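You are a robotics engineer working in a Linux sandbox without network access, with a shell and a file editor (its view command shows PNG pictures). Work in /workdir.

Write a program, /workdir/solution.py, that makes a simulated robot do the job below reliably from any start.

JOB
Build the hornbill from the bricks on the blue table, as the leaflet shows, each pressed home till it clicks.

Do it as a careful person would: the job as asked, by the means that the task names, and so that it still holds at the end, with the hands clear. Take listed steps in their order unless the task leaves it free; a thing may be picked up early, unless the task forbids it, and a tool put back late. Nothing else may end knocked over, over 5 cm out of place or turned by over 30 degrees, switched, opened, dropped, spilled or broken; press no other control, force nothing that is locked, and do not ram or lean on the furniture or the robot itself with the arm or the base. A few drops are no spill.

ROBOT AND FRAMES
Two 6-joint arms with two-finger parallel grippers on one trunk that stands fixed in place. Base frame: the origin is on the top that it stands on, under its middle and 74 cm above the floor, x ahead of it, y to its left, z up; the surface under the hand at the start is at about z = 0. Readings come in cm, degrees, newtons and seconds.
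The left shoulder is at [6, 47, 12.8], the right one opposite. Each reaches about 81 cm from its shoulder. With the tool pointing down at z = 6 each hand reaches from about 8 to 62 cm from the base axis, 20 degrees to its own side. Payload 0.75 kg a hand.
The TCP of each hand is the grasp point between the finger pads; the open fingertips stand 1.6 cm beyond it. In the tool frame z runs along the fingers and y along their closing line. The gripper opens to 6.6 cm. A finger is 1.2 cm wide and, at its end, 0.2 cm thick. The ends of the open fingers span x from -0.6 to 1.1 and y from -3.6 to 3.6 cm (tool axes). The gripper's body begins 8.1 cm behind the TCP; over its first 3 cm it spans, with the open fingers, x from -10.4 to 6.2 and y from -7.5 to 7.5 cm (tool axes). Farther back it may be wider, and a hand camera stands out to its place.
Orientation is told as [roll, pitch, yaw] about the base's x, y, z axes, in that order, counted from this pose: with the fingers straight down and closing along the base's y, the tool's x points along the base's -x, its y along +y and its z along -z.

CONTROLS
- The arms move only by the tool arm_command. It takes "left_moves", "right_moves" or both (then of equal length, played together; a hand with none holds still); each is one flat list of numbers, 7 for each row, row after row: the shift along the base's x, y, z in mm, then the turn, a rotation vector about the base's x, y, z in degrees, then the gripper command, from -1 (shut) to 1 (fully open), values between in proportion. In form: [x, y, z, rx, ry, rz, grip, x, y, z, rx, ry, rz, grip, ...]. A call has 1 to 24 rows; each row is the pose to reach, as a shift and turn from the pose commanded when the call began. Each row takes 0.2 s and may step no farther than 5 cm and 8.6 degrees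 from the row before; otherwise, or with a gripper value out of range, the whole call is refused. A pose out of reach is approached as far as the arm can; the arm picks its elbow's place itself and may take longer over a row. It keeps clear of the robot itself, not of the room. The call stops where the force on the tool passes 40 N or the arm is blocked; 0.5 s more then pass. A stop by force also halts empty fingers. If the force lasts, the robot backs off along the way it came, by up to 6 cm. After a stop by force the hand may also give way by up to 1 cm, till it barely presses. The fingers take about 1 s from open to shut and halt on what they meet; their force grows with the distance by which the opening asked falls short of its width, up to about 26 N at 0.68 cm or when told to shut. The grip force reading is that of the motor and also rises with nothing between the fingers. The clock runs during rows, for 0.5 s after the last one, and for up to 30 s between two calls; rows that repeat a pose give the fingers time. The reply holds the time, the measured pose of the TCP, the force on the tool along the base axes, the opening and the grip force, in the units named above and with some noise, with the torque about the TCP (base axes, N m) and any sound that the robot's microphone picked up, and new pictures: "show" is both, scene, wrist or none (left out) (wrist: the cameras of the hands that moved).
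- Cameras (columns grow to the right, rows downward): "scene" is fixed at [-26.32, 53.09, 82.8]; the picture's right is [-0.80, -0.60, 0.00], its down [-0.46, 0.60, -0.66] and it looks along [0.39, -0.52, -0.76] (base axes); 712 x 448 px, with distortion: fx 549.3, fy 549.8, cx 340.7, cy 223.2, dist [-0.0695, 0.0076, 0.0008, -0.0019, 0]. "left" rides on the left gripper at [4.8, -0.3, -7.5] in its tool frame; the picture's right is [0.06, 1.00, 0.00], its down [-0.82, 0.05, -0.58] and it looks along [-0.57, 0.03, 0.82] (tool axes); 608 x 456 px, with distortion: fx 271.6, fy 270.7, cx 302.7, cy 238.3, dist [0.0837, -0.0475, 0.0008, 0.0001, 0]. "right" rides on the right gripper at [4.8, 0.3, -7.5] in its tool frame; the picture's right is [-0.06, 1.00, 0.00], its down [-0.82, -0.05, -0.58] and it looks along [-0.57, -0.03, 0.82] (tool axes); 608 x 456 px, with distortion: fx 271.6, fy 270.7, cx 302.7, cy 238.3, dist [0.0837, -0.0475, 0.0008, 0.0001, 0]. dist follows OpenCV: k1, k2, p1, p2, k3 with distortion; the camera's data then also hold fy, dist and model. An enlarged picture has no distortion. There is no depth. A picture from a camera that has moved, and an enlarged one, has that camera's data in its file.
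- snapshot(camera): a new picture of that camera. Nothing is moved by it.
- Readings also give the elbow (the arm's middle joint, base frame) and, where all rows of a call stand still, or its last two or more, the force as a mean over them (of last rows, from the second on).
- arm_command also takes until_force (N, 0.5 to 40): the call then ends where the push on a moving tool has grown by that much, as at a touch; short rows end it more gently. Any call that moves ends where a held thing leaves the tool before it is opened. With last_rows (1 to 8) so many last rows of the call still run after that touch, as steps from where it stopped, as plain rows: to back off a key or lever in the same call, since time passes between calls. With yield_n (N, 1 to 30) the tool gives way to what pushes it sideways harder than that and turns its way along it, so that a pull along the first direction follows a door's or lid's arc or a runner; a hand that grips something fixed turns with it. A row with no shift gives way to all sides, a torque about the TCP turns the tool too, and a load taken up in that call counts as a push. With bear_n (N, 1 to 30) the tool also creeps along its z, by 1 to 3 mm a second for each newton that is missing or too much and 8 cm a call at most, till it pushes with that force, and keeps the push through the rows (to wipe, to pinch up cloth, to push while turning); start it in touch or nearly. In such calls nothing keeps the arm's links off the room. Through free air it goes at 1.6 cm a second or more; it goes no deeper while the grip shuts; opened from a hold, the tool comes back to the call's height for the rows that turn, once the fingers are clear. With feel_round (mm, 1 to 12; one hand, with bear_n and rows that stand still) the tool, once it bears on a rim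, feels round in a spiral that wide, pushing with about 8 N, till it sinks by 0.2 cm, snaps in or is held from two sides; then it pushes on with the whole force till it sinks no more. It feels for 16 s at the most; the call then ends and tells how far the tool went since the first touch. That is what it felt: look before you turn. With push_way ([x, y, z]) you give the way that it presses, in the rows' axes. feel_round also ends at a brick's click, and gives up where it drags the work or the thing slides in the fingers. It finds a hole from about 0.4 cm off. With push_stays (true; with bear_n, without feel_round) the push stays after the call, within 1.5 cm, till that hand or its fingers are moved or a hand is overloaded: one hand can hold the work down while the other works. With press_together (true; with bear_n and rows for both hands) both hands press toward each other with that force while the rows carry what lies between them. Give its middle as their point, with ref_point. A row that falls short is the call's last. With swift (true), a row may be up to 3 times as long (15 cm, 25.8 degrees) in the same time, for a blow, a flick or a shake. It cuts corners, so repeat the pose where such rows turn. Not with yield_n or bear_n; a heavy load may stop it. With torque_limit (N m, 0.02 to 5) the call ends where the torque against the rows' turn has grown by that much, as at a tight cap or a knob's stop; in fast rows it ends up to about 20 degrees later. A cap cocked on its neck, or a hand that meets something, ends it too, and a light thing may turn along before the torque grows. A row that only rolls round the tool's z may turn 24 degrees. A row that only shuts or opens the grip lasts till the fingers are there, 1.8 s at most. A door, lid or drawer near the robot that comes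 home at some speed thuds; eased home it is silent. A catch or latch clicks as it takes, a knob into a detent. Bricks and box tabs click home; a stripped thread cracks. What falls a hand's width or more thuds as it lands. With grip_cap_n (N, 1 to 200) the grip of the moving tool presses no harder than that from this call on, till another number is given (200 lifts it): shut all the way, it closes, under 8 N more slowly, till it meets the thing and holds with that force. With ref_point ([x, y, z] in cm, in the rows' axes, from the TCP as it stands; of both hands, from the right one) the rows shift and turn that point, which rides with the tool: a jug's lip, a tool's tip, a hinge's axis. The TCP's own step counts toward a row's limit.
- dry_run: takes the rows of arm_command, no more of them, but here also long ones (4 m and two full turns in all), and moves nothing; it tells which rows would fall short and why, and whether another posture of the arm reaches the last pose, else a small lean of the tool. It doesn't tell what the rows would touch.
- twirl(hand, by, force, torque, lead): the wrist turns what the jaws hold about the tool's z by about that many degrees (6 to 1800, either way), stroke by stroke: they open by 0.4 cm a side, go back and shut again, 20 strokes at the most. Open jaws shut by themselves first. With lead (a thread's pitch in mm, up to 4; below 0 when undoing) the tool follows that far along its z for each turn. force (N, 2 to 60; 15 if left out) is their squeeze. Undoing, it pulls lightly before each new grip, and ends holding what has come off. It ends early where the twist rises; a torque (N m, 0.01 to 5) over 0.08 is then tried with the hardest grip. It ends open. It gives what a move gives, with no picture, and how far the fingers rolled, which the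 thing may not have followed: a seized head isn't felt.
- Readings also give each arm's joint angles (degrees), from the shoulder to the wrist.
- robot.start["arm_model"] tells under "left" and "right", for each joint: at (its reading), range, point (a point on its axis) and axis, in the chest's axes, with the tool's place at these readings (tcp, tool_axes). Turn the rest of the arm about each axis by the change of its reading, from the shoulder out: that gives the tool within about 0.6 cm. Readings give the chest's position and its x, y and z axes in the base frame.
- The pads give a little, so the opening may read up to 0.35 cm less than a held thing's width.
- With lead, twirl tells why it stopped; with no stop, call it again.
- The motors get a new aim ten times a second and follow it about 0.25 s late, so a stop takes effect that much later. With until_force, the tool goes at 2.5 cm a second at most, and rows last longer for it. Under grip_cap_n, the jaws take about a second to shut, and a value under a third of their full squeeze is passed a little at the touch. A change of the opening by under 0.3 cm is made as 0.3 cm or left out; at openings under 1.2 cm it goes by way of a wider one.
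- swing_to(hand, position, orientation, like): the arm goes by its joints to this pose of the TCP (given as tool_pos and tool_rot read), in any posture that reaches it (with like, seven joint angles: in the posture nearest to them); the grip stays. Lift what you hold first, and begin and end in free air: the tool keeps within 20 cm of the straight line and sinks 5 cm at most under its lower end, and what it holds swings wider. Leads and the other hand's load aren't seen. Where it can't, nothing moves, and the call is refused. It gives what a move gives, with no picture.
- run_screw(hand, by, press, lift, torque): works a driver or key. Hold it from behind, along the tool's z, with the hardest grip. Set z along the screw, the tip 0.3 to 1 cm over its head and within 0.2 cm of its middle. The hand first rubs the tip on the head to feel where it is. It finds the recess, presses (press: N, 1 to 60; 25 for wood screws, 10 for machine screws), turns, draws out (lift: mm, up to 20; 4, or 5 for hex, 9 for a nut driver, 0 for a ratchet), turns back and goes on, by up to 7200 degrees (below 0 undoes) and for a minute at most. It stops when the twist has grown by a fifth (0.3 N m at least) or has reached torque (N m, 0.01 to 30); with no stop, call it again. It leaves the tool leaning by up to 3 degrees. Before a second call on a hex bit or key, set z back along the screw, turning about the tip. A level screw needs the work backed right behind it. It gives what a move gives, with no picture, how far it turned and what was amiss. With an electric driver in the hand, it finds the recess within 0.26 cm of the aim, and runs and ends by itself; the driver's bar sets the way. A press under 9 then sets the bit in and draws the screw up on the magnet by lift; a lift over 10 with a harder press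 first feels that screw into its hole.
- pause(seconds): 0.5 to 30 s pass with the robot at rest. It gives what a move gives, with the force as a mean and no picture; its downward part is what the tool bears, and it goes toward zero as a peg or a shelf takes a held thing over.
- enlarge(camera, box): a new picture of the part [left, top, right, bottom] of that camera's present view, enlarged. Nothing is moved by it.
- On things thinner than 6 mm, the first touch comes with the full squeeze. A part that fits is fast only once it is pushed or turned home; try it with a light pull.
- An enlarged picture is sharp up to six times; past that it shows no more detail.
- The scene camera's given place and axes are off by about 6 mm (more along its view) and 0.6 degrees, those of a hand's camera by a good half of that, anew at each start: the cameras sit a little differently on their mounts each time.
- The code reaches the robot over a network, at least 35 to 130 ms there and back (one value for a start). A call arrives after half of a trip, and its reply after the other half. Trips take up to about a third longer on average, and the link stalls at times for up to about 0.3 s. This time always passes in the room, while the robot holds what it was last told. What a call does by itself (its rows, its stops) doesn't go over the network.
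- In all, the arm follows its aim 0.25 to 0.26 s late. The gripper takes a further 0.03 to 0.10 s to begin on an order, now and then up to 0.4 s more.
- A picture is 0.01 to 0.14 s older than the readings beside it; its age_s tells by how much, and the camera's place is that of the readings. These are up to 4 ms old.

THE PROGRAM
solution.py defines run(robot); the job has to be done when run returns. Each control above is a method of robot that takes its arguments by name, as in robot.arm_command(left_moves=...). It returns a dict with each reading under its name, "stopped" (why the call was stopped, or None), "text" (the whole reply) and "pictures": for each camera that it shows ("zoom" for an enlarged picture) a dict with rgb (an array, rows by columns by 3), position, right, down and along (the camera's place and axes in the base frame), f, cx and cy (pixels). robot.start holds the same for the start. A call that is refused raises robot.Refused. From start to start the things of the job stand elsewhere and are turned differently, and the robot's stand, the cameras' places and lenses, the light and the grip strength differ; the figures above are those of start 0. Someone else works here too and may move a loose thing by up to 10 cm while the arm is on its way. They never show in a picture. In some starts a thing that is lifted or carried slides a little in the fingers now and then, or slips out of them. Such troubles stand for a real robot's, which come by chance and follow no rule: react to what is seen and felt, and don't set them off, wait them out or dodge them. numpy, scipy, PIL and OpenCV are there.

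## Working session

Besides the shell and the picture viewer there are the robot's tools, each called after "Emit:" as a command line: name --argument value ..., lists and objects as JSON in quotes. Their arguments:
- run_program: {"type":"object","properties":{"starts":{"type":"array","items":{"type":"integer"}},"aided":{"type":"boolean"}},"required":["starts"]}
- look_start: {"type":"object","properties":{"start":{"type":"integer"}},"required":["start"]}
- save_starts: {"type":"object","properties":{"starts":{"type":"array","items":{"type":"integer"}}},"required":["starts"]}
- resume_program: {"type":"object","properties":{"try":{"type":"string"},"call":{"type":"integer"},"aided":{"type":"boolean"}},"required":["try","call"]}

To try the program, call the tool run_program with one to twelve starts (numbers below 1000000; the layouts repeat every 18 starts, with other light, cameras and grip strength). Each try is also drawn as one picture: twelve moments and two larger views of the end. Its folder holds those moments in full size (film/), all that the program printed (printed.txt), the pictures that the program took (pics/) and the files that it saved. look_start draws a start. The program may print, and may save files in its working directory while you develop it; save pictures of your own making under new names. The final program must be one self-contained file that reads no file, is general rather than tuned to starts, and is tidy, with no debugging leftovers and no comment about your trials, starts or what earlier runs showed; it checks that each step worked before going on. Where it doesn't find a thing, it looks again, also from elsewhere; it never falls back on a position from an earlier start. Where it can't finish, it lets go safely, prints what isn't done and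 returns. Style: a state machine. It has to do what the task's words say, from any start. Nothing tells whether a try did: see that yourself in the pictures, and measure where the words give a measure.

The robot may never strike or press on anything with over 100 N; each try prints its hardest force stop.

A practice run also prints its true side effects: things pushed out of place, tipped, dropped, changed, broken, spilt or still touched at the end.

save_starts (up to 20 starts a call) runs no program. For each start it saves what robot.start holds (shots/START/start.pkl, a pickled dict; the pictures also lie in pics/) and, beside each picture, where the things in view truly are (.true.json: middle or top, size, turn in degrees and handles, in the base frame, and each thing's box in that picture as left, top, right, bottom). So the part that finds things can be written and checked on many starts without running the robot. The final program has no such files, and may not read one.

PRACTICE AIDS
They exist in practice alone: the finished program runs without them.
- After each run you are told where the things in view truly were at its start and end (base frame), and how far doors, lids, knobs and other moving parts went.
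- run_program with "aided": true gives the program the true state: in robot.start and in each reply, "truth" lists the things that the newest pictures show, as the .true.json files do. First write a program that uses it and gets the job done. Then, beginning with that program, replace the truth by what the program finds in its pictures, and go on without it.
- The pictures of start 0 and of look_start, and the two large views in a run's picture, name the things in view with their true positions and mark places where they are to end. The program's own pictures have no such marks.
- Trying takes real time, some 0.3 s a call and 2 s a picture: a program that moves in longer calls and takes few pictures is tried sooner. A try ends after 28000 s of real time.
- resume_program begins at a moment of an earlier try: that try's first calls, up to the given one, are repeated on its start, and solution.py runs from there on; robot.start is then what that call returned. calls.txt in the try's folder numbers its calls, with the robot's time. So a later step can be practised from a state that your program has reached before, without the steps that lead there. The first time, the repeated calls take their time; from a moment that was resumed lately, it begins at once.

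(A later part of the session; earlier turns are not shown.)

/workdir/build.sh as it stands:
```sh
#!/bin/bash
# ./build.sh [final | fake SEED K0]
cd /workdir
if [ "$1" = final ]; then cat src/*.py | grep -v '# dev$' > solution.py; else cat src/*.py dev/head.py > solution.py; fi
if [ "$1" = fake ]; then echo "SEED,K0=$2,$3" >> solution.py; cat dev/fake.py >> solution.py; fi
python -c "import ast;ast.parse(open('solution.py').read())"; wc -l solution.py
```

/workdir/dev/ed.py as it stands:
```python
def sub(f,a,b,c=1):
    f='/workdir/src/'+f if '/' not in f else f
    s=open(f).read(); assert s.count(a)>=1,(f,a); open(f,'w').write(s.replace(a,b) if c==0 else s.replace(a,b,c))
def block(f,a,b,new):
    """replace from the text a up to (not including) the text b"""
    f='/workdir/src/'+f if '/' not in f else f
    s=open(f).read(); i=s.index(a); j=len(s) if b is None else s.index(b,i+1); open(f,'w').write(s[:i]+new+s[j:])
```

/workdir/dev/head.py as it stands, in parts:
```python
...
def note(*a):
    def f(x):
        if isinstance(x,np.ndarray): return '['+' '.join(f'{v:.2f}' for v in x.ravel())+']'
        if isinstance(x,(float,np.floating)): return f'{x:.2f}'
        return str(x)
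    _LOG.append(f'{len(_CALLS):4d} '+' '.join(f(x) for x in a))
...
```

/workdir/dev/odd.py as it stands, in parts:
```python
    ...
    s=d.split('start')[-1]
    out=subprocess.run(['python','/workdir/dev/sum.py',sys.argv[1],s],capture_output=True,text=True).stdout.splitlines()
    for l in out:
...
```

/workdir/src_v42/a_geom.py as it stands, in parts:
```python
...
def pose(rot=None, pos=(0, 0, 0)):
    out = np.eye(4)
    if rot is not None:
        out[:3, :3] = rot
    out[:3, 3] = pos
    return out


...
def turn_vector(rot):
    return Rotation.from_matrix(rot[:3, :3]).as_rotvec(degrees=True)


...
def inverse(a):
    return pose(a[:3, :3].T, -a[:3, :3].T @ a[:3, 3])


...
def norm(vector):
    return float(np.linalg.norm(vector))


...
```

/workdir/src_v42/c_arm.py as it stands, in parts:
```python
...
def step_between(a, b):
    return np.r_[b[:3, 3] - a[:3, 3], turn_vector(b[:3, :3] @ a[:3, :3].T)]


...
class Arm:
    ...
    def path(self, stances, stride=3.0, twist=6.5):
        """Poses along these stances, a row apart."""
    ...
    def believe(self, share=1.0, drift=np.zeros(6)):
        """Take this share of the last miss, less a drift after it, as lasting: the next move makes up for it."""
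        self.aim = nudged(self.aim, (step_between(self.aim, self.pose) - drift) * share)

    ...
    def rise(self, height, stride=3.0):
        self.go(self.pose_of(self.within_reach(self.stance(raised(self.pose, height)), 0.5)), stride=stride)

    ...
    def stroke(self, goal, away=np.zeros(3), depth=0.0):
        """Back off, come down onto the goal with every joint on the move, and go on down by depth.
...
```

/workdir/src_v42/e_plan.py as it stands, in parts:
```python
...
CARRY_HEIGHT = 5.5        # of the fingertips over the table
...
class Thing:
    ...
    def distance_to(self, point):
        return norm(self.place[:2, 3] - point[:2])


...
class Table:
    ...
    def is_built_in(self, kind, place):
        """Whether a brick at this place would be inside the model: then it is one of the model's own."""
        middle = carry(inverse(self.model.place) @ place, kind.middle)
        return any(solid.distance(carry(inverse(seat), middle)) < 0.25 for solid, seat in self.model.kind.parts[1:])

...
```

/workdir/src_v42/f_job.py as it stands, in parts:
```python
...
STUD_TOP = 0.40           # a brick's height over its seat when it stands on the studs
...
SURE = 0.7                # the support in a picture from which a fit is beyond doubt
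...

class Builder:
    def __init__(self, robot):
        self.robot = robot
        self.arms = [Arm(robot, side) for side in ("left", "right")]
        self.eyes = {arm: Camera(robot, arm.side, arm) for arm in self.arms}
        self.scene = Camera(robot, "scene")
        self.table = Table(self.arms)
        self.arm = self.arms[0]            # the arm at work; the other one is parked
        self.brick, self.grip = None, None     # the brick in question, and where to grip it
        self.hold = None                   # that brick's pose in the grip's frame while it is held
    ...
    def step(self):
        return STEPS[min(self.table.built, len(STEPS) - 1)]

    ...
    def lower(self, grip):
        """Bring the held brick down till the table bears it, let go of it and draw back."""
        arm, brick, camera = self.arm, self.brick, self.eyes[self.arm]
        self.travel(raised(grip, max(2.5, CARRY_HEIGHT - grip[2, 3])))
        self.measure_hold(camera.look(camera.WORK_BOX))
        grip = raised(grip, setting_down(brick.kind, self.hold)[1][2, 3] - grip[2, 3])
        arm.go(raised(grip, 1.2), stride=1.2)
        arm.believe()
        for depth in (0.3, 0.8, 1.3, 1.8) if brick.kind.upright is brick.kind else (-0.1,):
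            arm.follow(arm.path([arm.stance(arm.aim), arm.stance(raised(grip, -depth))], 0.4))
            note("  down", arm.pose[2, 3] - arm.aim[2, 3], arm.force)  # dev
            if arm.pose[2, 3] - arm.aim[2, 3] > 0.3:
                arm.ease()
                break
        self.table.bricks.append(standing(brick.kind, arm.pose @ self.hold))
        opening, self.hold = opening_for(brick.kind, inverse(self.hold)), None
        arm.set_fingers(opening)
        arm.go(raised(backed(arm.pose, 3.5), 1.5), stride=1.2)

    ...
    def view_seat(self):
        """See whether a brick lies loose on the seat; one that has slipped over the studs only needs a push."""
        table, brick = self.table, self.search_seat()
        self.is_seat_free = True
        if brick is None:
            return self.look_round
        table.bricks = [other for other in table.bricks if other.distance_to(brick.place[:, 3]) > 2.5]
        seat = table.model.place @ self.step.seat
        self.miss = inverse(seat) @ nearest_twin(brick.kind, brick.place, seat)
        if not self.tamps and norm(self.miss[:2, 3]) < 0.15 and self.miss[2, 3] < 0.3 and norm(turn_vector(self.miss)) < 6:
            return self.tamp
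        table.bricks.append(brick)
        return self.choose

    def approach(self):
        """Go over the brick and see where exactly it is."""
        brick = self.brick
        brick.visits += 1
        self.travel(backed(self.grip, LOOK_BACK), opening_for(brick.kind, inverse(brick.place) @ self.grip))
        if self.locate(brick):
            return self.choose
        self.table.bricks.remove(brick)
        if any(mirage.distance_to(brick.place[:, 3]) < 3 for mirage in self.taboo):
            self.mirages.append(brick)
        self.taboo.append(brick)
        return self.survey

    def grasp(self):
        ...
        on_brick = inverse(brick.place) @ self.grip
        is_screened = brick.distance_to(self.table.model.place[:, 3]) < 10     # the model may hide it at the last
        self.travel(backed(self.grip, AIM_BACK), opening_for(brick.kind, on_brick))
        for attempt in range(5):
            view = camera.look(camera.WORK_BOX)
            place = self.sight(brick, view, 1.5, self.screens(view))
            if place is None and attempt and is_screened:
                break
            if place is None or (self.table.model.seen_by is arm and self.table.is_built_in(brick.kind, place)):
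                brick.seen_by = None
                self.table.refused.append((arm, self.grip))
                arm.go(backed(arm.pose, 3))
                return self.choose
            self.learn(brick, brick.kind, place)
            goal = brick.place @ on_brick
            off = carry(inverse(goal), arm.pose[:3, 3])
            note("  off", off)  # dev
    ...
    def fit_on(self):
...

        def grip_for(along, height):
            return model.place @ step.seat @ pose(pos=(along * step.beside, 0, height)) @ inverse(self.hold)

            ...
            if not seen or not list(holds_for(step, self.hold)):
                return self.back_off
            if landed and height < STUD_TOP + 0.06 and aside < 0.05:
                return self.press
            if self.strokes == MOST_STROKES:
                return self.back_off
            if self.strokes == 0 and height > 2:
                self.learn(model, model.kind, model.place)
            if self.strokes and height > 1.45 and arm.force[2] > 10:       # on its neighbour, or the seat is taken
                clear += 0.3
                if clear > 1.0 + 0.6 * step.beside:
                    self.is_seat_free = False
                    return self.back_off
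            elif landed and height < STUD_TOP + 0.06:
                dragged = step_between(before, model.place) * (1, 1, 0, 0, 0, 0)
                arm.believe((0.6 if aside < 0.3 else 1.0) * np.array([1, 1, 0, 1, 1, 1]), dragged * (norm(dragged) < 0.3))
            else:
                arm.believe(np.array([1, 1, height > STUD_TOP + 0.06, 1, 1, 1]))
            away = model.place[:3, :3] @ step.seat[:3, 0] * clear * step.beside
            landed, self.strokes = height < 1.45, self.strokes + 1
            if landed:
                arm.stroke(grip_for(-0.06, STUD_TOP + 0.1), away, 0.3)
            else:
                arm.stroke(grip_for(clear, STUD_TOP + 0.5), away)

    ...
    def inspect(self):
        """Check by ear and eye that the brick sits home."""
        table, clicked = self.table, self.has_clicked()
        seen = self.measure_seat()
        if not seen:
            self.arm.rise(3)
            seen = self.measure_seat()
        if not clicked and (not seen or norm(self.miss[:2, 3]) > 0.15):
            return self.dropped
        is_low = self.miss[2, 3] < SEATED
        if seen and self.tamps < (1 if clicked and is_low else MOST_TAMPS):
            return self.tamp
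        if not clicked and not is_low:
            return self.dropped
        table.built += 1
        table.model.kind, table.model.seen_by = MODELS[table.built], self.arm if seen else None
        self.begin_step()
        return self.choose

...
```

View /workdir/v/a.png

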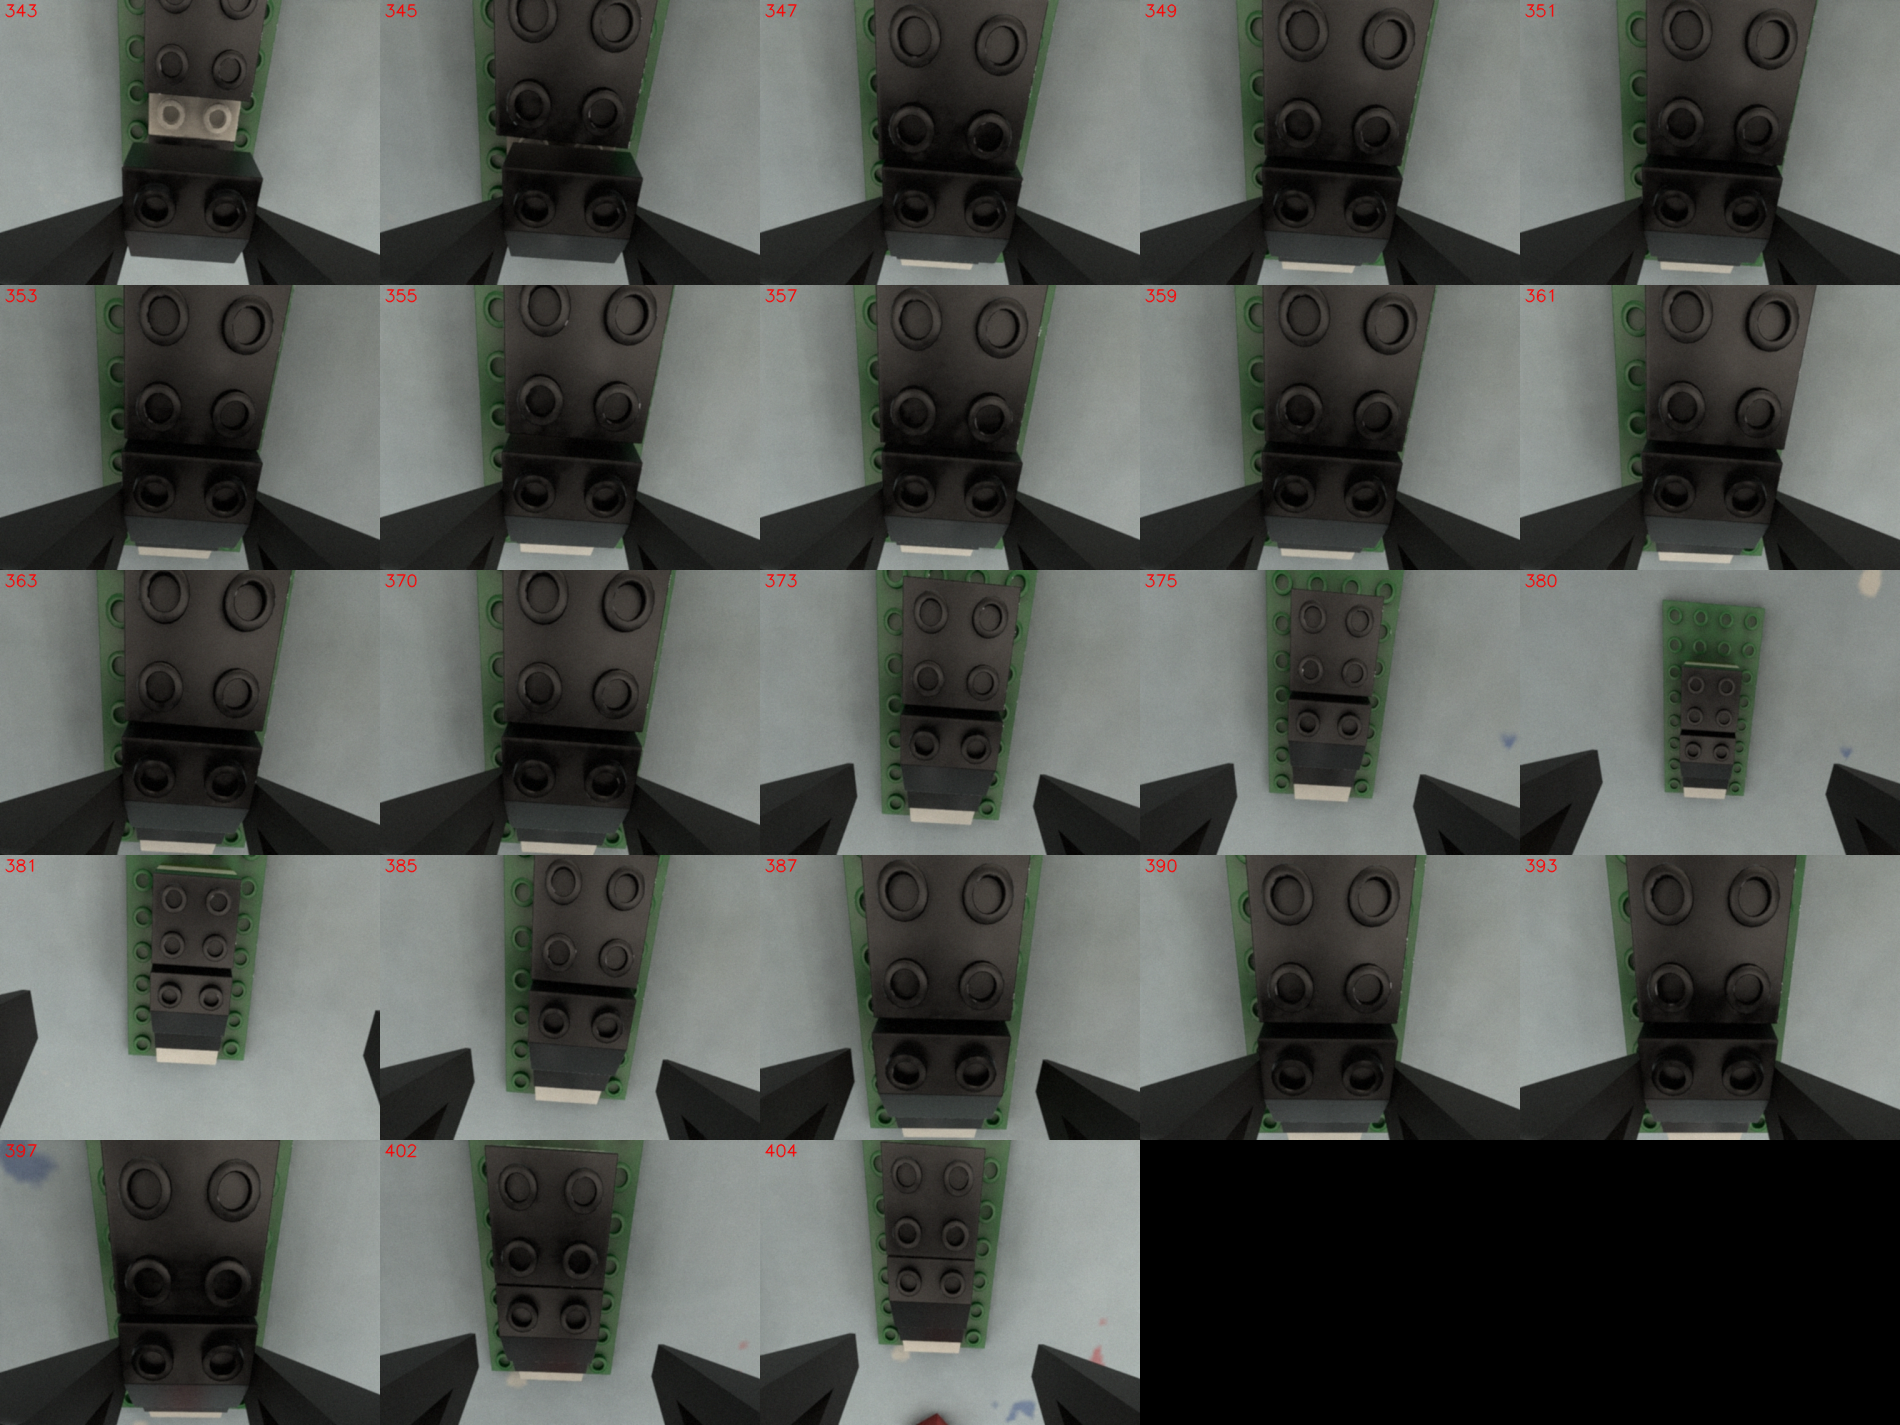

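```bash
cd /workdir && cat > dev/x/st.py <<'E'
import glob,re,collections,numpy as np,sys
H=collections.defaultdict(collections.Counter); long=[]
for f in sorted(glob.glob('runs/03[0-9]_*/log.txt')+glob.glob('runs/04*/log.txt')):
    seq=None;step=None;sh=None
    def close():
        if seq and len(seq)>=2:
            H[step][len(seq)-1]+=1
            if len(seq)>=8: long.append((f[5:-8],step,seq))
    for l in open(f):
        m=re.search(r'state (\w+) (\w+) (\d+)',l)
        if m:
            if m.group(1)=='deliver': close(); seq=[]; step=int(m.group(3))+1
            st=m.group(1)
        m=re.search(r'sight \S+ \[([^\]]*)\]',l)
        if m: sh=np.array(m.group(1).split(),float)
        m=re.search(r'MISS \[([^\]]*)\]',l)
        if m and seq is not None and st=='fit_on': seq.append((np.array(m.group(1).split(),float),10*np.hypot(*sh[:2])))
    close()
for k in sorted(H): print(k,sum(H[k].values()),sorted(H[k].items()))
for f,s,q in long: print(f,s,' '.join(f'({m[0]:.1f},{m[1]:.1f},{m[2]:.1f}|{d:.1f})' for m,d in q[2:]))
E
python dev/x/st.py | cut -c1-330
```

```text
1 78 [(2, 44), (3, 11), (4, 10), (5, 8), (6, 4), (8, 1)]
2 78 [(2, 48), (3, 18), (4, 6), (5, 2), (6, 2), (7, 2)]
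3 78 [(1, 1), (2, 38), (3, 16), (4, 7), (5, 5), (6, 4), (7, 2), (8, 2), (9, 2), (10, 1)]
4 78 [(2, 49), (3, 13), (4, 10), (5, 5), (6, 1)]
5 77 [(1, 1), (2, 43), (3, 14), (4, 7), (5, 7), (6, 1), (7, 3), (8, 1)]
6 75 [(1, 2), (2, 46), (3, 14), (4, 1), (5, 2), (6, 4), (7, 2), (8, 1), (9, 1), (10, 2)]
7 70 [(2, 39), (3, 8), (4, 4), (5, 6), (6, 7), (7, 4), (8, 1), (11, 1)]
8 72 [(2, 44), (3, 10), (4, 6), (5, 6), (6, 4), (7, 2)]
9 69 [(2, 38), (3, 16), (4, 10), (5, 2), (6, 1), (7, 1), (19, 1)]
030_start100 3 (1.5,-0.6,4.3|0.3) (1.8,2.2,4.3|2.7) (-0.8,-1.4,4.5|0.4) (0.9,-0.1,4.3|1.1) (0.3,0.8,4.2|0.9) (-0.8,0.5,4.3|0.8) (0.1,-0.9,4.2|0.6) (0.7,-0.7,4.1|0.6) (0.0,-0.0,3.6|0.9)
030_start101 6 (0.1,1.6,4.0|0.9) (0.2,1.2,3.8|1.7) (0.1,0.7,4.6|1.7) (0.6,0.5,3.9|1.1) (1.1,1.9,4.4|1.5) (1.6,-0.4,4.6|2.6) (0.5,-1.6,3.5|2.4) (0.1,-0.5,3.4|0.8)
030_start104 1 (-1.4,0.4,4.1|0.7) (0.8,0.4,4.2|0.2) (1.4,-1.7,4.2|2.3) (-0.7,0.6,4.1|0.9) (-0.4,-0.8,4.2|1.6) (0.1,1.6,4.4|0.2) (-0.1,0.1,3.5|0.4)
030_start104 5 (-1.5,-0.7,3.7|0.2) (1.3,0.6,3.5|0.1) (1.3,0.4,3.5|0.0) (2.0,-3.1,3.5|1.9) (-0.6,1.4,3.5|0.5) (-0.5,0.2,3.7|0.8) (0.3,-0.1,2.8|0.7)
030_start105 2 (-0.2,1.0,4.4|1.3) (0.1,1.1,5.3|2.0) (2.4,0.2,4.1|2.3) (-0.1,-0.8,4.3|0.8) (0.6,0.9,4.3|2.5) (0.3,0.0,2.8|3.4)
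034_start112 3 (-0.5,-1.0,4.1|0.4) (2.1,-0.8,4.1|2.1) (-0.5,2.1,4.2|0.8) (-0.6,1.4,4.1|0.2) (0.8,-1.6,4.1|0.6) (0.1,0.0,3.2|1.1)
034_start115 3 (-0.7,-1.1,4.2|0.4) (-0.1,0.6,4.1|0.2) (0.8,0.5,4.1|1.1) (-0.7,-0.6,4.2|0.6) (2.3,0.0,4.2|2.5) (-1.6,-0.1,4.5|0.4) (0.1,0.0,3.1|0.2)
034_start124 7 (0.1,0.7,3.4|0.2) (0.8,0.3,3.3|0.1) (-2.2,0.8,3.4|0.9) (-1.6,-0.1,3.6|0.2) (0.1,1.2,3.3|0.3) (-0.1,-1.2,3.6|0.2) (0.3,-0.1,2.6|0.3)
034_start126 9 (-0.4,-0.3,3.9|0.6) (-0.3,0.9,4.3|0.2) (-0.9,-0.0,3.8|0.7) (3.9,0.8,3.2|0.1) (2.5,-0.2,2.9|1.5) (-0.6,-1.0,3.5|0.2) (-0.7,-0.5,3.3|0.0) (-5.9,-2.5,4.2|0.8) (2.8,0.9,3.2|0.4) (-1.1,1.2,3.6|0.3) (-3.7,-0.1,4.1|0.2) (0.9,-0.9,3.8|0.3) (3.8,0.7,3.3|0.2) (2.4,-0.5,3.1|0.9) (-0.6,-0.6,3.4|0.4) (-7.1,-1.0,4.0|0.9) (-0.2,
036_start129 3 (1.0,0.4,4.1|0.2) (0.5,1.0,4.3|0.3) (0.0,0.9,4.3|0.2) (-0.1,-0.6,4.3|0.8) (0.6,-0.1,5.1|0.2) (0.1,0.1,3.3|0.3)
036_start130 5 (-0.4,0.9,3.6|0.3) (-0.6,0.8,3.5|0.0) (1.0,-0.8,3.6|0.4) (1.8,0.5,3.5|0.1) (0.5,1.5,3.6|0.2) (0.1,-0.3,3.5|1.0)
036_start131 7 (0.2,-0.8,3.5|0.3) (-0.3,-0.9,3.6|0.3) (3.1,1.5,3.6|1.3) (-2.2,-1.3,3.6|0.3) (0.5,-1.2,3.5|0.1) (0.4,0.0,2.8|0.1)
036_start133 5 (-0.9,1.0,3.6|0.0) (-1.1,0.8,3.8|0.2) (2.3,2.1,3.7|0.5) (-1.9,-0.1,3.7|0.1) (1.0,-0.1,3.5|0.5) (0.3,0.1,2.9|0.1)
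036_start133 9 (0.5,-0.9,4.0|0.2) (0.3,0.9,4.1|0.2) (-1.0,-0.5,4.1|0.3) (0.6,-0.1,4.0|0.5) (-0.9,0.9,4.0|0.2) (-0.0,-0.1,3.2|0.4)
036_start136 3 (-0.6,-1.1,4.5|0.4) (1.0,-0.0,4.3|0.8) (1.1,1.5,4.3|1.6) (-1.2,-1.5,4.5|0.8) (2.0,-0.2,4.3|0.8) (-0.5,1.8,4.4|1.7) (-0.6,-1.4,4.5|0.5) (-0.1,0.3,3.6|1.6)
036_start137 6 (1.1,0.6,4.7|0.9) (1.4,-2.1,5.9|2.6) (1.4,-2.2,4.5|3.0) (1.0,-0.4,5.5|0.9) (2.2,-0.4,4.2|3.0) (0.9,0.1,1.6|2.1)
037_start129 5 (0.6,0.9,3.7|0.5) (-0.4,-0.3,3.7|0.1) (-0.3,-0.2,3.7|0.0) (-0.9,-1.4,3.7|0.4) (0.2,-0.9,3.8|0.2) (0.4,0.1,2.7|0.6)
037_start142 3 (0.7,0.8,4.2|0.2) (0.9,0.5,4.1|0.1) (0.2,-1.1,4.3|1.2) (0.1,1.1,4.2|0.5) (-0.7,-0.5,4.1|0.5) (1.2,-0.5,4.2|1.2) (0.1,0.0,3.4|0.5)
037_start142 8 (0.1,-1.3,4.2|1.5) (0.9,-0.5,3.7|1.9) (0.0,1.0,3.7|1.3) (-0.2,-0.9,4.2|3.0) (0.9,-0.6,4.1|2.5) (0.3,0.0,3.4|2.8)
039_start144 7 (-0.5,2.5,3.8|0.4) (-0.3,1.3,4.2|0.2) (-0.1,0.1,4.0|0.3) (-1.1,-0.1,3.6|0.0) (2.0,2.0,3.7|0.1) (1.3,0.4,3.6|0.1) (-0.3,1.0,5.1|0.2) (1.1,1.1,3.6|0.1) (-0.6,-0.4,3.5|0.4) (0.3,0.1,2.8|1.1)
039_start145 6 (0.3,-1.0,3.8|0.9) (0.5,-0.3,3.7|1.0) (0.9,1.1,3.6|3.2) (0.9,0.1,2.9|0.0) (1.5,0.2,3.5|3.9) (1.8,1.4,3.8|3.4) (0.4,1.2,4.0|2.7) (1.4,0.0,2.6|2.7) (0.6,0.0,2.4|4.4)
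039_start146 6 (0.8,0.2,3.7|0.3) (1.0,-1.7,4.3|3.1) (2.1,-0.4,3.9|2.8) (0.9,-0.4,4.2|2.4) (0.0,1.2,4.1|2.9) (0.6,-1.2,4.1|4.3) (1.4,0.0,3.6|2.3)
039_start147 6 (0.1,0.5,4.1|0.5) (0.2,-0.0,4.5|1.2) (1.6,-1.6,4.0|0.0) (0.1,2.8,4.8|1.4) (1.1,0.5,3.9|1.9) (0.5,-0.1,3.1|1.8)
039_start152 8 (0.1,0.9,4.2|0.4) (-0.1,2.3,4.0|2.8) (-0.3,-1.1,4.2|2.7) (-0.1,-0.9,4.2|2.9) (-0.2,0.8,4.1|2.6) (0.0,-0.1,2.6|3.1)
039_start153 3 (1.0,0.2,4.1|0.1) (0.6,-1.2,4.2|1.4) (-1.0,1.3,4.3|0.2) (-0.7,0.7,4.2|0.4) (-0.5,-1.6,4.2|0.4) (0.8,0.3,4.1|0.1) (0.9,-0.7,4.2|1.3) (0.1,-0.0,3.5|0.3)
039_start154 7 (1.1,0.3,3.6|0.4) (1.1,0.3,3.6|0.0) (0.1,-2.9,3.9|1.3) (0.4,1.6,3.7|0.2) (-0.6,-0.6,3.8|0.4) (0.3,-0.0,2.6|0.3)
042_start156 6 (0.6,1.0,3.7|0.2) (1.5,-0.5,3.5|2.6) (1.4,-0.6,4.2|3.4) (1.2,0.0,4.9|2.5) (2.2,0.1,3.8|1.8) (0.8,0.6,4.2|2.3) (1.8,-0.9,3.2|4.1) (2.6,-0.3,2.9|3.9) (0.6,0.1,1.9|3.3)
042_start158 7 (-0.6,0.6,3.6|0.4) (-0.6,0.5,3.4|0.1) (-0.3,2.1,3.6|0.9) (-0.3,-0.7,3.4|0.2) (0.2,-0.7,3.4|0.4) (0.3,0.2,2.8|0.6)
042_start159 7 (-0.4,1.1,3.5|0.6) (-0.4,0.9,3.6|0.0) (2.0,1.9,3.7|1.1) (0.3,1.4,3.5|0.4) (1.3,0.5,3.6|1.0) (-0.1,0.1,3.3|0.4)
042_start160 2 (0.1,1.2,4.3|1.3) (0.0,-0.7,4.0|1.4) (-0.1,1.1,4.2|1.7) (0.0,-0.7,4.1|2.2) (0.1,1.6,4.3|4.6) (0.3,0.0,3.4|1.4)
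```

```bash
cd /workdir && cat > /tmp/e2.py <<'E'
import sys; sys.path.insert(0,'/workdir/dev')
from ed import *
F='src/f_job.py'
sub(F,'''class Builder:
''','''def is_over_studs(miss):
    """Whether a brick with this pose over its seat only needs a push; one that has gone in may sit askew."""
    return norm(miss[:2, 3]) < (0.35 if miss[2, 3] < 0.22 else 0.15) and norm(turn_vector(miss)) < 8


class Builder:
''')
sub(F,'''        if not self.tamps and norm(self.miss[:2, 3]) < 0.15 and self.miss[2, 3] < 0.3 and norm(turn_vector(self.miss)) < 6:''',
'''        if not self.tamps and is_over_studs(self.miss) and self.miss[2, 3] < 0.3:''')
sub(F,'''        if not clicked and (not seen or norm(self.miss[:2, 3]) > 0.15):''','''        if not clicked and not (seen and is_over_studs(self.miss)):''')
sub(F,'''        self.table.bricks.remove(brick)
        arm.rise(max(2.5, CARRY_HEIGHT''','''        self.table.bricks.remove(brick)
        self.miss = inverse(model.place @ self.step.seat) @ brick.place
        if model.seen_by is arm and brick.kind is self.step.kind and norm(self.miss[:3, 3]) < 0.6:
            return self.back_off
        arm.rise(max(2.5, CARRY_HEIGHT''')
sub(F,'''        arm, brick, camera = self.arm, self.brick, self.eyes[self.arm]
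        on_brick = inverse(brick.place) @ self.grip
        is_screened = brick.distance_to(self.table.model.place[:, 3]) < 10     # the model may hide it at the last''',
'''        arm, brick, camera, model = self.arm, self.brick, self.eyes[self.arm], self.table.model
        on_brick = inverse(brick.place) @ self.grip
        is_screened = brick.distance_to(model.place[:, 3]) < 10        # the model may hide it at the last''')
sub(F,'''(self.table.model.seen_by is arm and self.table.is_built_in(brick.kind, place))''','''(model.seen_by is arm and self.table.is_built_in(brick.kind, place))''')
sub(F,'''            if self.strokes and height > 1.45 and arm.force[2] > 10:''','''            along = model.place[:3, :3] @ step.seat[:3, 0] * step.beside      # away from its neighbour, if it has one
            if self.strokes and height > 1.45 and arm.force[2] > 10:''')
sub(F,'''                dragged = step_between(before, model.place) * (1, 1, 0, 0, 0, 0)
                arm.believe((0.6 if aside < 0.3 else 1.0) * np.array([1, 1, 0, 1, 1, 1]), dragged * (norm(dragged) < 0.3))''',
'''                moved = (model.place - before)[:3, 3] * (1, 1, 0)
                dragged = (moved - (moved @ along) * along) * (norm(moved) < 0.3)
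                arm.believe((0.6 if aside < 0.3 else 1.0) * np.array([1, 1, 0, 1, 1, 1]), np.r_[dragged, 0, 0, 0])''')
sub(F,'''            away = model.place[:3, :3] @ step.seat[:3, 0] * clear * step.beside
''','')
sub(F,'''arm.stroke(grip_for(-0.06, STUD_TOP + 0.1), away, 0.3)''','''arm.stroke(grip_for(-0.06, STUD_TOP + 0.1), clear * along, 0.3)''')
sub(F,'''arm.stroke(grip_for(clear, STUD_TOP + 0.5), away)''','''arm.stroke(grip_for(clear, STUD_TOP + 0.5), clear * along)''')
sub(F,'''        def grip_for(along, height):
            return model.place @ step.seat @ pose(pos=(along * step.beside, 0, height)) @ inverse(self.hold)''','''        def grip_for(gap, height):
            return model.place @ step.seat @ pose(pos=(gap * step.beside, 0, height)) @ inverse(self.hold)''')
E
python /tmp/e2.py; grep -n "def fit_on" -A52 src/f_job.py; awk '$1>=74 && $1<=90' runs/042_start157/log.txt | cut -c1-150|grep -v learn;  awk '$1>=425 && $1<=445' runs/042_start157/log.txt | cut -c1-150|grep -v learn; awk '$1>=262 && $1<=276' runs/042_start164/log.txt | cut -c1-150
```

```text
585:    def fit_on(self):
586-        """Bring the brick over its seat and set it onto the studs, stroke by stroke, by sight."""
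587-        arm, model, step = self.arm, self.table.model, self.step
588-
589-        def grip_for(gap, height):
590-            return model.place @ step.seat @ pose(pos=(gap * step.beside, 0, height)) @ inverse(self.hold)
591-
592-        if norm(arm.pose[:3, 3] - grip_for(0, 0)[:3, 3]) > 1.5:
593-            self.travel(grip_for(0.8, HOVER))
594-        landed, clear = False, 0.6
595-        while True:
596-            before = model.place
597-            seen = self.measure_miss()
598-            aside, height = norm(self.miss[:2, 3]), self.miss[2, 3]
599-            if height < self.stud_top - 0.035 and (aside < 0.15 or self.has_clicked()):
600-                return self.press
601-            if not seen or not list(holds_for(step, self.hold)):
602-                return self.back_off
603-            if landed and height < STUD_TOP + 0.06 and aside < 0.05:
604-                return self.press
605-            if self.strokes == MOST_STROKES:
606-                return self.back_off
607-            if self.strokes == 0 and height > 2:
608-                self.learn(model, model.kind, model.place)
609-            along = model.place[:3, :3] @ step.seat[:3, 0] * step.beside      # away from its neighbour, if it has one
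610-            if self.strokes and height > 1.45 and arm.force[2] > 10:       # on its neighbour, or the seat is taken
611-                clear += 0.3
612-                if clear > 1.0 + 0.6 * step.beside:
613-                    self.is_seat_free = False
614-                    return self.back_off
615-            elif landed and height < STUD_TOP + 0.06:
616-                moved = (model.place - before)[:3, 3] * (1, 1, 0)
617-                dragged = (moved - (moved @ along) * along) * (norm(moved) < 0.3)
618-                arm.believe((0.6 if aside < 0.3 else 1.0) * np.array([1, 1, 0, 1, 1, 1]), np.r_[dragged, 0, 0, 0])
619-            else:
620-                arm.believe(np.array([1, 1, height > STUD_TOP + 0.06, 1, 1, 1]))
621-            landed, self.strokes = height < 1.45, self.strokes + 1
622-            if landed:
623-                arm.stroke(grip_for(-0.06, STUD_TOP + 0.1), clear * along, 0.3)
624-            else:
625-                arm.stroke(grip_for(clear, STUD_TOP + 0.5), clear * along)
626-
627-    def back_off(self):
628-        """Lift the brick from its seat to take it anew; but if the model doesn't stay behind, it is over the studs."""
629-        has_landed = self.miss[2, 3] < 0.8
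630-        self.arm.rise(max(0.5, HOVER - self.miss[2, 3]), stride=1.2)
631-        if has_landed and not self.measure_miss():
632-            return self.release
633-        self.table.model.seen_by = None
634-        return self.put_down
635-
636-    def press(self):
637-        """Press the held brick down over the studs, unless it turns out to stand on them."""
  77   hold 0.58 [0.01 0.00 -0.01 -0.04 0.05 0.01] [-0.10 -0.01 0.68]
  77   sight 0.70 [0.05 -0.08 0.02 -0.43 -0.31 0.15]
  77   MISS [0.70 -0.07 28.29] [-1.89 1.08 -1.43] F [-0.90 -0.30 1.30] lag [1.14 -0.36 -11.63]
  79   hold 0.62 [-0.00 -0.01 0.03 0.24 0.23 0.00] [-0.10 -0.00 0.71]
  79   sight 0.75 [-0.04 0.04 0.01 -0.14 0.32 -0.09]
  79   MISS [-0.87 0.65 9.18] [0.12 -0.23 0.32] F [-0.90 -0.60 2.90] lag [-1.20 1.13 0.52]
  81   hold 0.58 [0.00 -0.01 -0.02 0.09 -0.11 0.05] [-0.10 0.00 0.69]
  81   sight 0.73 [-0.03 0.02 -0.01 0.11 -0.14 0.07]
  81   MISS [0.19 -0.03 3.30] [-0.18 -0.11 0.00] F [0.20 -1.00 4.10] lag [-0.18 0.15 0.99]
  81 state press right 0
  82   push 10 [-2.30 -0.20 9.00] 0.29 
  83   push 15 [0.40 1.80 15.50] 0.27 
  84   push 20 [-1.90 -0.20 18.90] 0.26 
  85    >> ['heard: click']
  85   push 25 [0.30 1.20 21.90] -0.03 click
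  87   hold 0.59 [0.01 0.01 -0.02 -0.43 0.09 0.04] [-0.09 -0.01 0.67]
  87   sight 0.73 [0.02 -0.04 0.01 -0.07 0.11 0.36]
  87   MISS [0.05 -0.05 -0.07] [0.13 -0.02 0.00] F [2.00 2.80 5.00] lag [0.17 -0.48 -0.19]
  87 state release right 0
  89 state inspect right 0
  90   sight 0.74 [0.00 0.02 -0.03 0.29 -0.07 -0.01]
  90   HOME 0.70 [0.05 -0.08 -0.15] [-0.08 -0.01 0.06] True
  90 state tamp right 0
 426   hold 0.69 [0.01 0.02 -0.03 -0.39 -0.32 -0.75] [-1.25 0.00 0.71]
 426 state deliver right 7
 426 state fit_on right 7
 429   hold 0.61 [0.00 -0.03 0.17 0.78 1.58 0.80] [-1.27 0.01 0.84]
 429   sight 0.74 [0.13 -0.14 0.07 -0.10 0.01 -0.08]
 429   MISS [8.61 3.78 29.89] [-0.21 2.78 0.42] F [0.20 1.60 1.60] lag [2.23 2.56 -7.51]
 431   hold 0.61 [-0.01 0.00 -0.01 -0.19 -0.22 0.09] [-1.28 0.00 0.84]
 431   sight 0.69 [-0.00 0.02 -0.08 -0.01 0.21 0.10]
 431   row 0.44
 431   MISS [3.21 1.08 9.19] [0.09 -0.46 -0.95] F [5.80 7.10 0.20] lag [-2.64 1.57 -0.85]
 433   hold 0.58 [0.02 0.00 0.01 -0.02 0.43 0.00] [-1.26 0.00 0.84]
 433   sight 0.68 [-0.06 -0.05 0.03 -0.07 -0.33 0.02]
 433   row 0.41
 433   MISS [0.32 0.07 2.98] [0.28 0.81 0.23] F [1.20 0.10 0.70] lag [0.13 -0.38 1.60]
 433 state press right 7
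 434   push 10 [0.90 0.90 5.90] 0.02 
 436   hold 0.54 [-0.00 0.00 -0.00 -0.11 0.01 0.07] [-1.26 0.00 0.84]
 436   sight 0.73 [-0.18 -0.24 -0.04 0.00 0.30 0.41]
 436   MISS [0.35 0.02 0.38] [-0.11 0.82 0.24] F [-0.30 -0.40 4.60] lag [-1.39 -2.26 -0.39]
 436 state release right 7
 438 state inspect right 7
 439   sight 0.66 [0.05 0.01 -0.00 -0.01 -0.32 -0.14]
 439   row 0.55
 439   HOME 0.78 [0.17 0.09 0.10] [-0.24 1.00 0.50] False
 439 state tamp right 7
 443    >> ['heard: click']
 444   push 30 [-0.40 0.80 30.10] -0.01 click
 263   sight 0.92 [-0.02 0.04 0.07 0.12 -0.35 -0.10]
 263 learn black 2x2 slope [-0.04 0.03 -0.10] lean [-0.55 -2.43 0.00] -0.04
 263   off [-0.07 -0.05 -3.21]
 265   sight 0.92 [0.02 0.07 -0.08 0.11 -0.08 0.04]
 265 learn black 2x2 slope [0.02 0.07 0.04] lean [-0.68 -2.47 0.00] 0.04
 265   off [-0.08 0.03 -0.07]
 266   gap 3.04
 268   hold 0.89 [0.02 0.02 -0.04 -0.30 -0.09 0.24] [-0.03 -0.01 0.72]
 268 state deliver left 5
 268 state fit_on left 5
 272   hold 0.88 [-0.04 -0.00 0.79 -0.06 -2.29 -0.28] [-0.01 -0.01 1.51]
 272   sight 0.83 [-0.22 0.05 0.11 -0.34 0.72 -0.09]
 272   MISS [11.95 -0.81 25.59] [0.54 -1.90 0.13] F [0.30 -0.20 1.80] lag [2.06 -0.90 -5.75]
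 272 state back_off left 5
 273 state put_down left 5
 273 spot cost 0.01
 276   hold 0.93 [-0.01 0.00 0.01 0.07 -0.15 0.05] [-0.01 -0.01 1.51]
```

```bash
cd /workdir && python - <<'E'
import glob,re,numpy as np
R=[]
for f in sorted(glob.glob('runs/03[0-9]_*/log.txt')+glob.glob('runs/04*/log.txt')):
    H={};S={};M=[]
    for l in open(f):
        p=l.split()
        if len(p)<3: continue
        if p[1]=='state': st,step=p[2],int(p[4])+1
        if p[1]=='hold' and st in('fit_on','press'): H.setdefault(step,[]).append(float(p[2]))
        if p[1]=='sight' and st in('fit_on','press'): S.setdefault(step,[]).append(float(p[2]))
        if p[1]=='seen' and p[2]!='scene' and p[3]=='green': M.append(float(re.search(r'\] (\S+) \[',l).group(1)))
    if H: R.append((min((np.median(v),k) for k,v in H.items()),min((np.median(v),k) for k,v in S.items()),min(M or [1]),f[5:-8]))
for i in range(3):
    print([(np.round(r[i],2).tolist(),r[3]) for r in sorted(R,key=lambda r:r[i])[:9]], len(R))
E
python dev/replay.py 42/157 v/a.png 3 608 77 87 436
```

```text
[([0.58, 1.0], '042_start157'), ([0.6, 7.0], '034_start118'), ([0.61, 6.0], '036_start137'), ([0.66, 1.0], '042_start156'), ([0.67, 2.0], '030_start103'), ([0.67, 8.0], '030_start110'), ([0.67, 8.0], '042_start155'), ([0.68, 8.0], '034_start122'), ([0.68, 1.0], '034_start113')] 82
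[([0.25, 5.0], '036_start134'), ([0.43, 6.0], '033_start4'), ([0.52, 6.0], '036_start132'), ([0.66, 5.0], '034_start118'), ([0.7, 5.0], '042_start157'), ([0.71, 7.0], '042_start156'), ([0.74, 8.0], '037_start136'), ([0.74, 3.0], '036_start135'), ([0.75, 5.0], '039_start154')] 82
[(0.05, '036_start137'), (0.51, '037_start137'), (0.52, '036_start135'), (0.54, '036_start128'), (0.55, '042_start156'), (0.56, '033_start4'), (0.57, '037_start129'), (0.58, '036_start129'), (0.59, '037_start134')] 82
```

View /workdir/v/a.png

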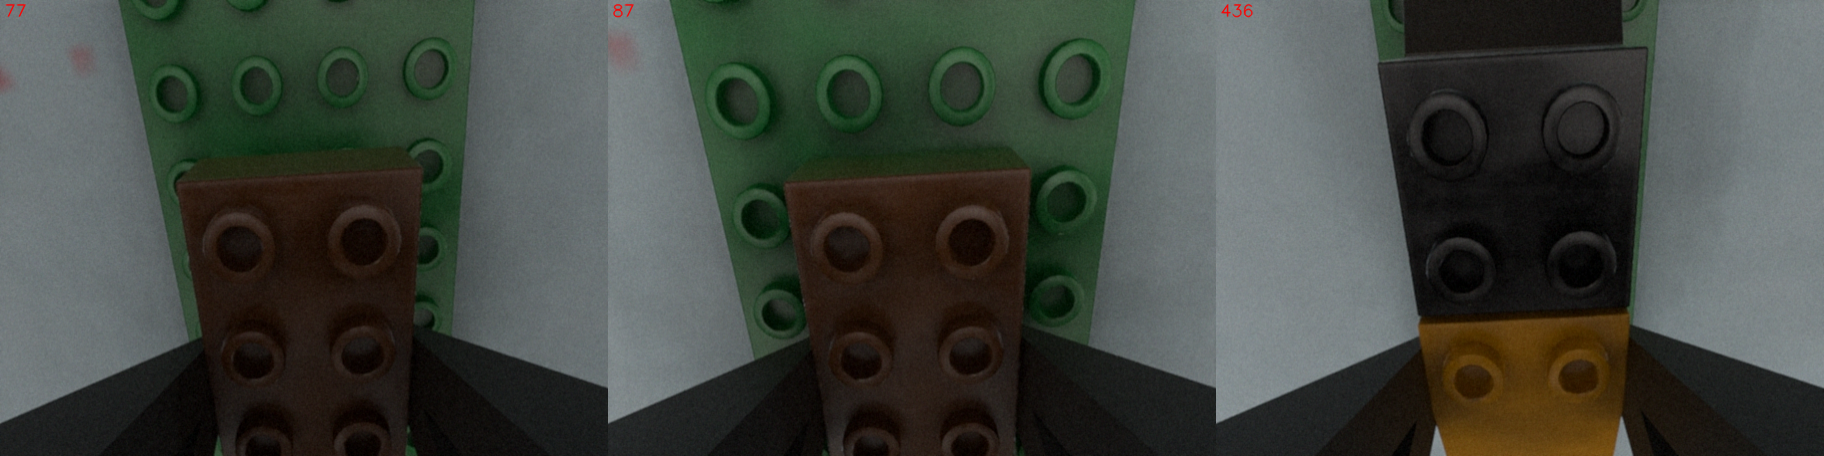

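```bash
cd /workdir && grep -h " HOME " runs/03[0-9]_*/log.txt runs/04*/log.txt | awk '{print $3}' | sort -n | head -40 | tr '\n' ' '; echo; grep -c " HOME " runs/03[0-9]_*/log.txt runs/04*/log.txt | awk -F: '{s+=$2} END{print s}'; grep " HOME 0.[0-5]\| HOME 0.6[0-4]" runs/03[0-9]_*/log.txt runs/04*/log.txt | cut -c1-130
cat > /tmp/e3.py <<'E'
import sys; sys.path.insert(0,'/workdir/dev')
from ed import *
F='src/f_job.py'
block(F,'''            change = step_between(self.hold, inverse(mount) @ place)
''','    def measure_miss','''            change = step_between(self.hold, inverse(mount) @ place)
            support += 0.15 * (norm(change[:3]) < 0.15 and norm(change[3:]) < 2) - 0.003 * norm(change[3:])
            results.append((support, inverse(mount) @ place))
            if support > SURE:
                break
        support, hold = max(results, key=lambda result: result[0])
        note("  hold", support, step_between(self.hold, hold), inverse(hold)[:3, 3])  # dev
        if support > 0.5:
            self.hold = hold
        return support > 0.5

''')
E
echo
```

```text
0.22 0.23 0.25 0.27 0.27 0.27 0.27 0.27 0.28 0.29 0.30 0.30 0.30 0.31 0.31 0.33 0.34 0.45 0.60 0.63 0.65 0.66 0.67 0.67 0.68 0.68 0.68 0.69 0.70 0.70 0.70 0.71 0.71 0.72 0.72 0.72 0.72 0.72 0.72 0.73 
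1363
runs/030_start109/log.txt: 518   HOME 0.30 [2.30 -3.34 0.73] [1.82 1.48 -0.62] False
runs/030_start109/log.txt: 531   HOME 0.31 [2.30 -3.34 0.73] [1.82 1.48 -0.62] False
runs/030_start109/log.txt: 544   HOME 0.27 [2.30 -3.34 0.73] [1.82 1.48 -0.62] False
runs/030_start109/log.txt: 557   HOME 0.30 [2.30 -3.34 0.73] [1.82 1.48 -0.62] False
runs/030_start109/log.txt: 700   HOME 0.27 [-0.71 -1.78 1.25] [1.58 2.24 -1.12] False
runs/030_start109/log.txt: 702   HOME 0.23 [-0.71 -1.78 1.25] [1.58 2.24 -1.12] False
runs/030_start109/log.txt: 713   HOME 0.22 [-0.71 -1.78 1.25] [1.58 2.24 -1.12] False
runs/030_start109/log.txt: 715   HOME 0.28 [-0.71 -1.78 1.25] [1.58 2.24 -1.12] False
runs/030_start109/log.txt: 729   HOME 0.29 [-0.71 -1.78 1.25] [1.58 2.24 -1.12] False
runs/033_start4/log.txt: 445   HOME 0.31 [0.66 -4.31 23.14] [0.64 -0.41 0.21] True
runs/033_start4/log.txt: 447   HOME 0.34 [0.66 -4.31 23.14] [0.64 -0.41 0.21] True
runs/033_start4/log.txt: 456   HOME 0.27 [0.66 -4.31 23.14] [0.64 -0.41 0.21] True
runs/033_start4/log.txt: 458   HOME 0.25 [0.66 -4.31 23.14] [0.64 -0.41 0.21] True
runs/034_start118/log.txt:  57   HOME 0.63 [0.23 -0.05 -0.23] [-0.63 -0.19 0.17] False
runs/036_start134/log.txt: 245   HOME 0.30 [0.86 0.47 -18.12] [-0.02 0.20 -0.32] False
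runs/036_start134/log.txt: 247   HOME 0.27 [0.86 0.47 -18.12] [-0.02 0.20 -0.32] False
runs/037_start141/log.txt: 455   HOME 0.33 [-0.13 0.60 -17.87] [0.48 0.63 0.02] False
runs/037_start141/log.txt: 457   HOME 0.27 [-0.13 0.60 -17.87] [0.48 0.63 0.02] False
runs/040_start148/log.txt:   7   HOME 0.60 [-1.20 -0.03 -0.36] [0.03 1.71 -0.08] False
runs/042_start156/log.txt: 373   HOME 0.45 [0.64 0.06 1.09] [0.76 5.01 0.01] False
```

```bash
cd /workdir && cat > /tmp/e3.py <<'E'
import sys; sys.path.insert(0,'/workdir/dev')
from ed import *
F='src/f_job.py'
block(F,'''            change = step_between(self.hold, inverse(mount) @ place)
''','    def measure_miss','''            change = step_between(self.hold, inverse(mount) @ place)
            has_stayed = norm(change[:3]) < 0.15 and norm(change[3:]) < 2
            is_seen = support > (0.38 if has_stayed else 0.5)
            results.append((support - 0.004 * norm(change[3:]), is_seen, inverse(mount) @ place))
            if support > (0.55 if has_stayed else 0.75):
                break
        _, is_seen, hold = max(results, key=lambda result: result[0])
        note("  hold", _, step_between(self.hold, hold), inverse(hold)[:3, 3])  # dev
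        if is_seen:
            self.hold = hold
        return is_seen

''')
E
python /tmp/e3.py; ./build.sh fake 5 9
```

```text
2025 solution.py
```

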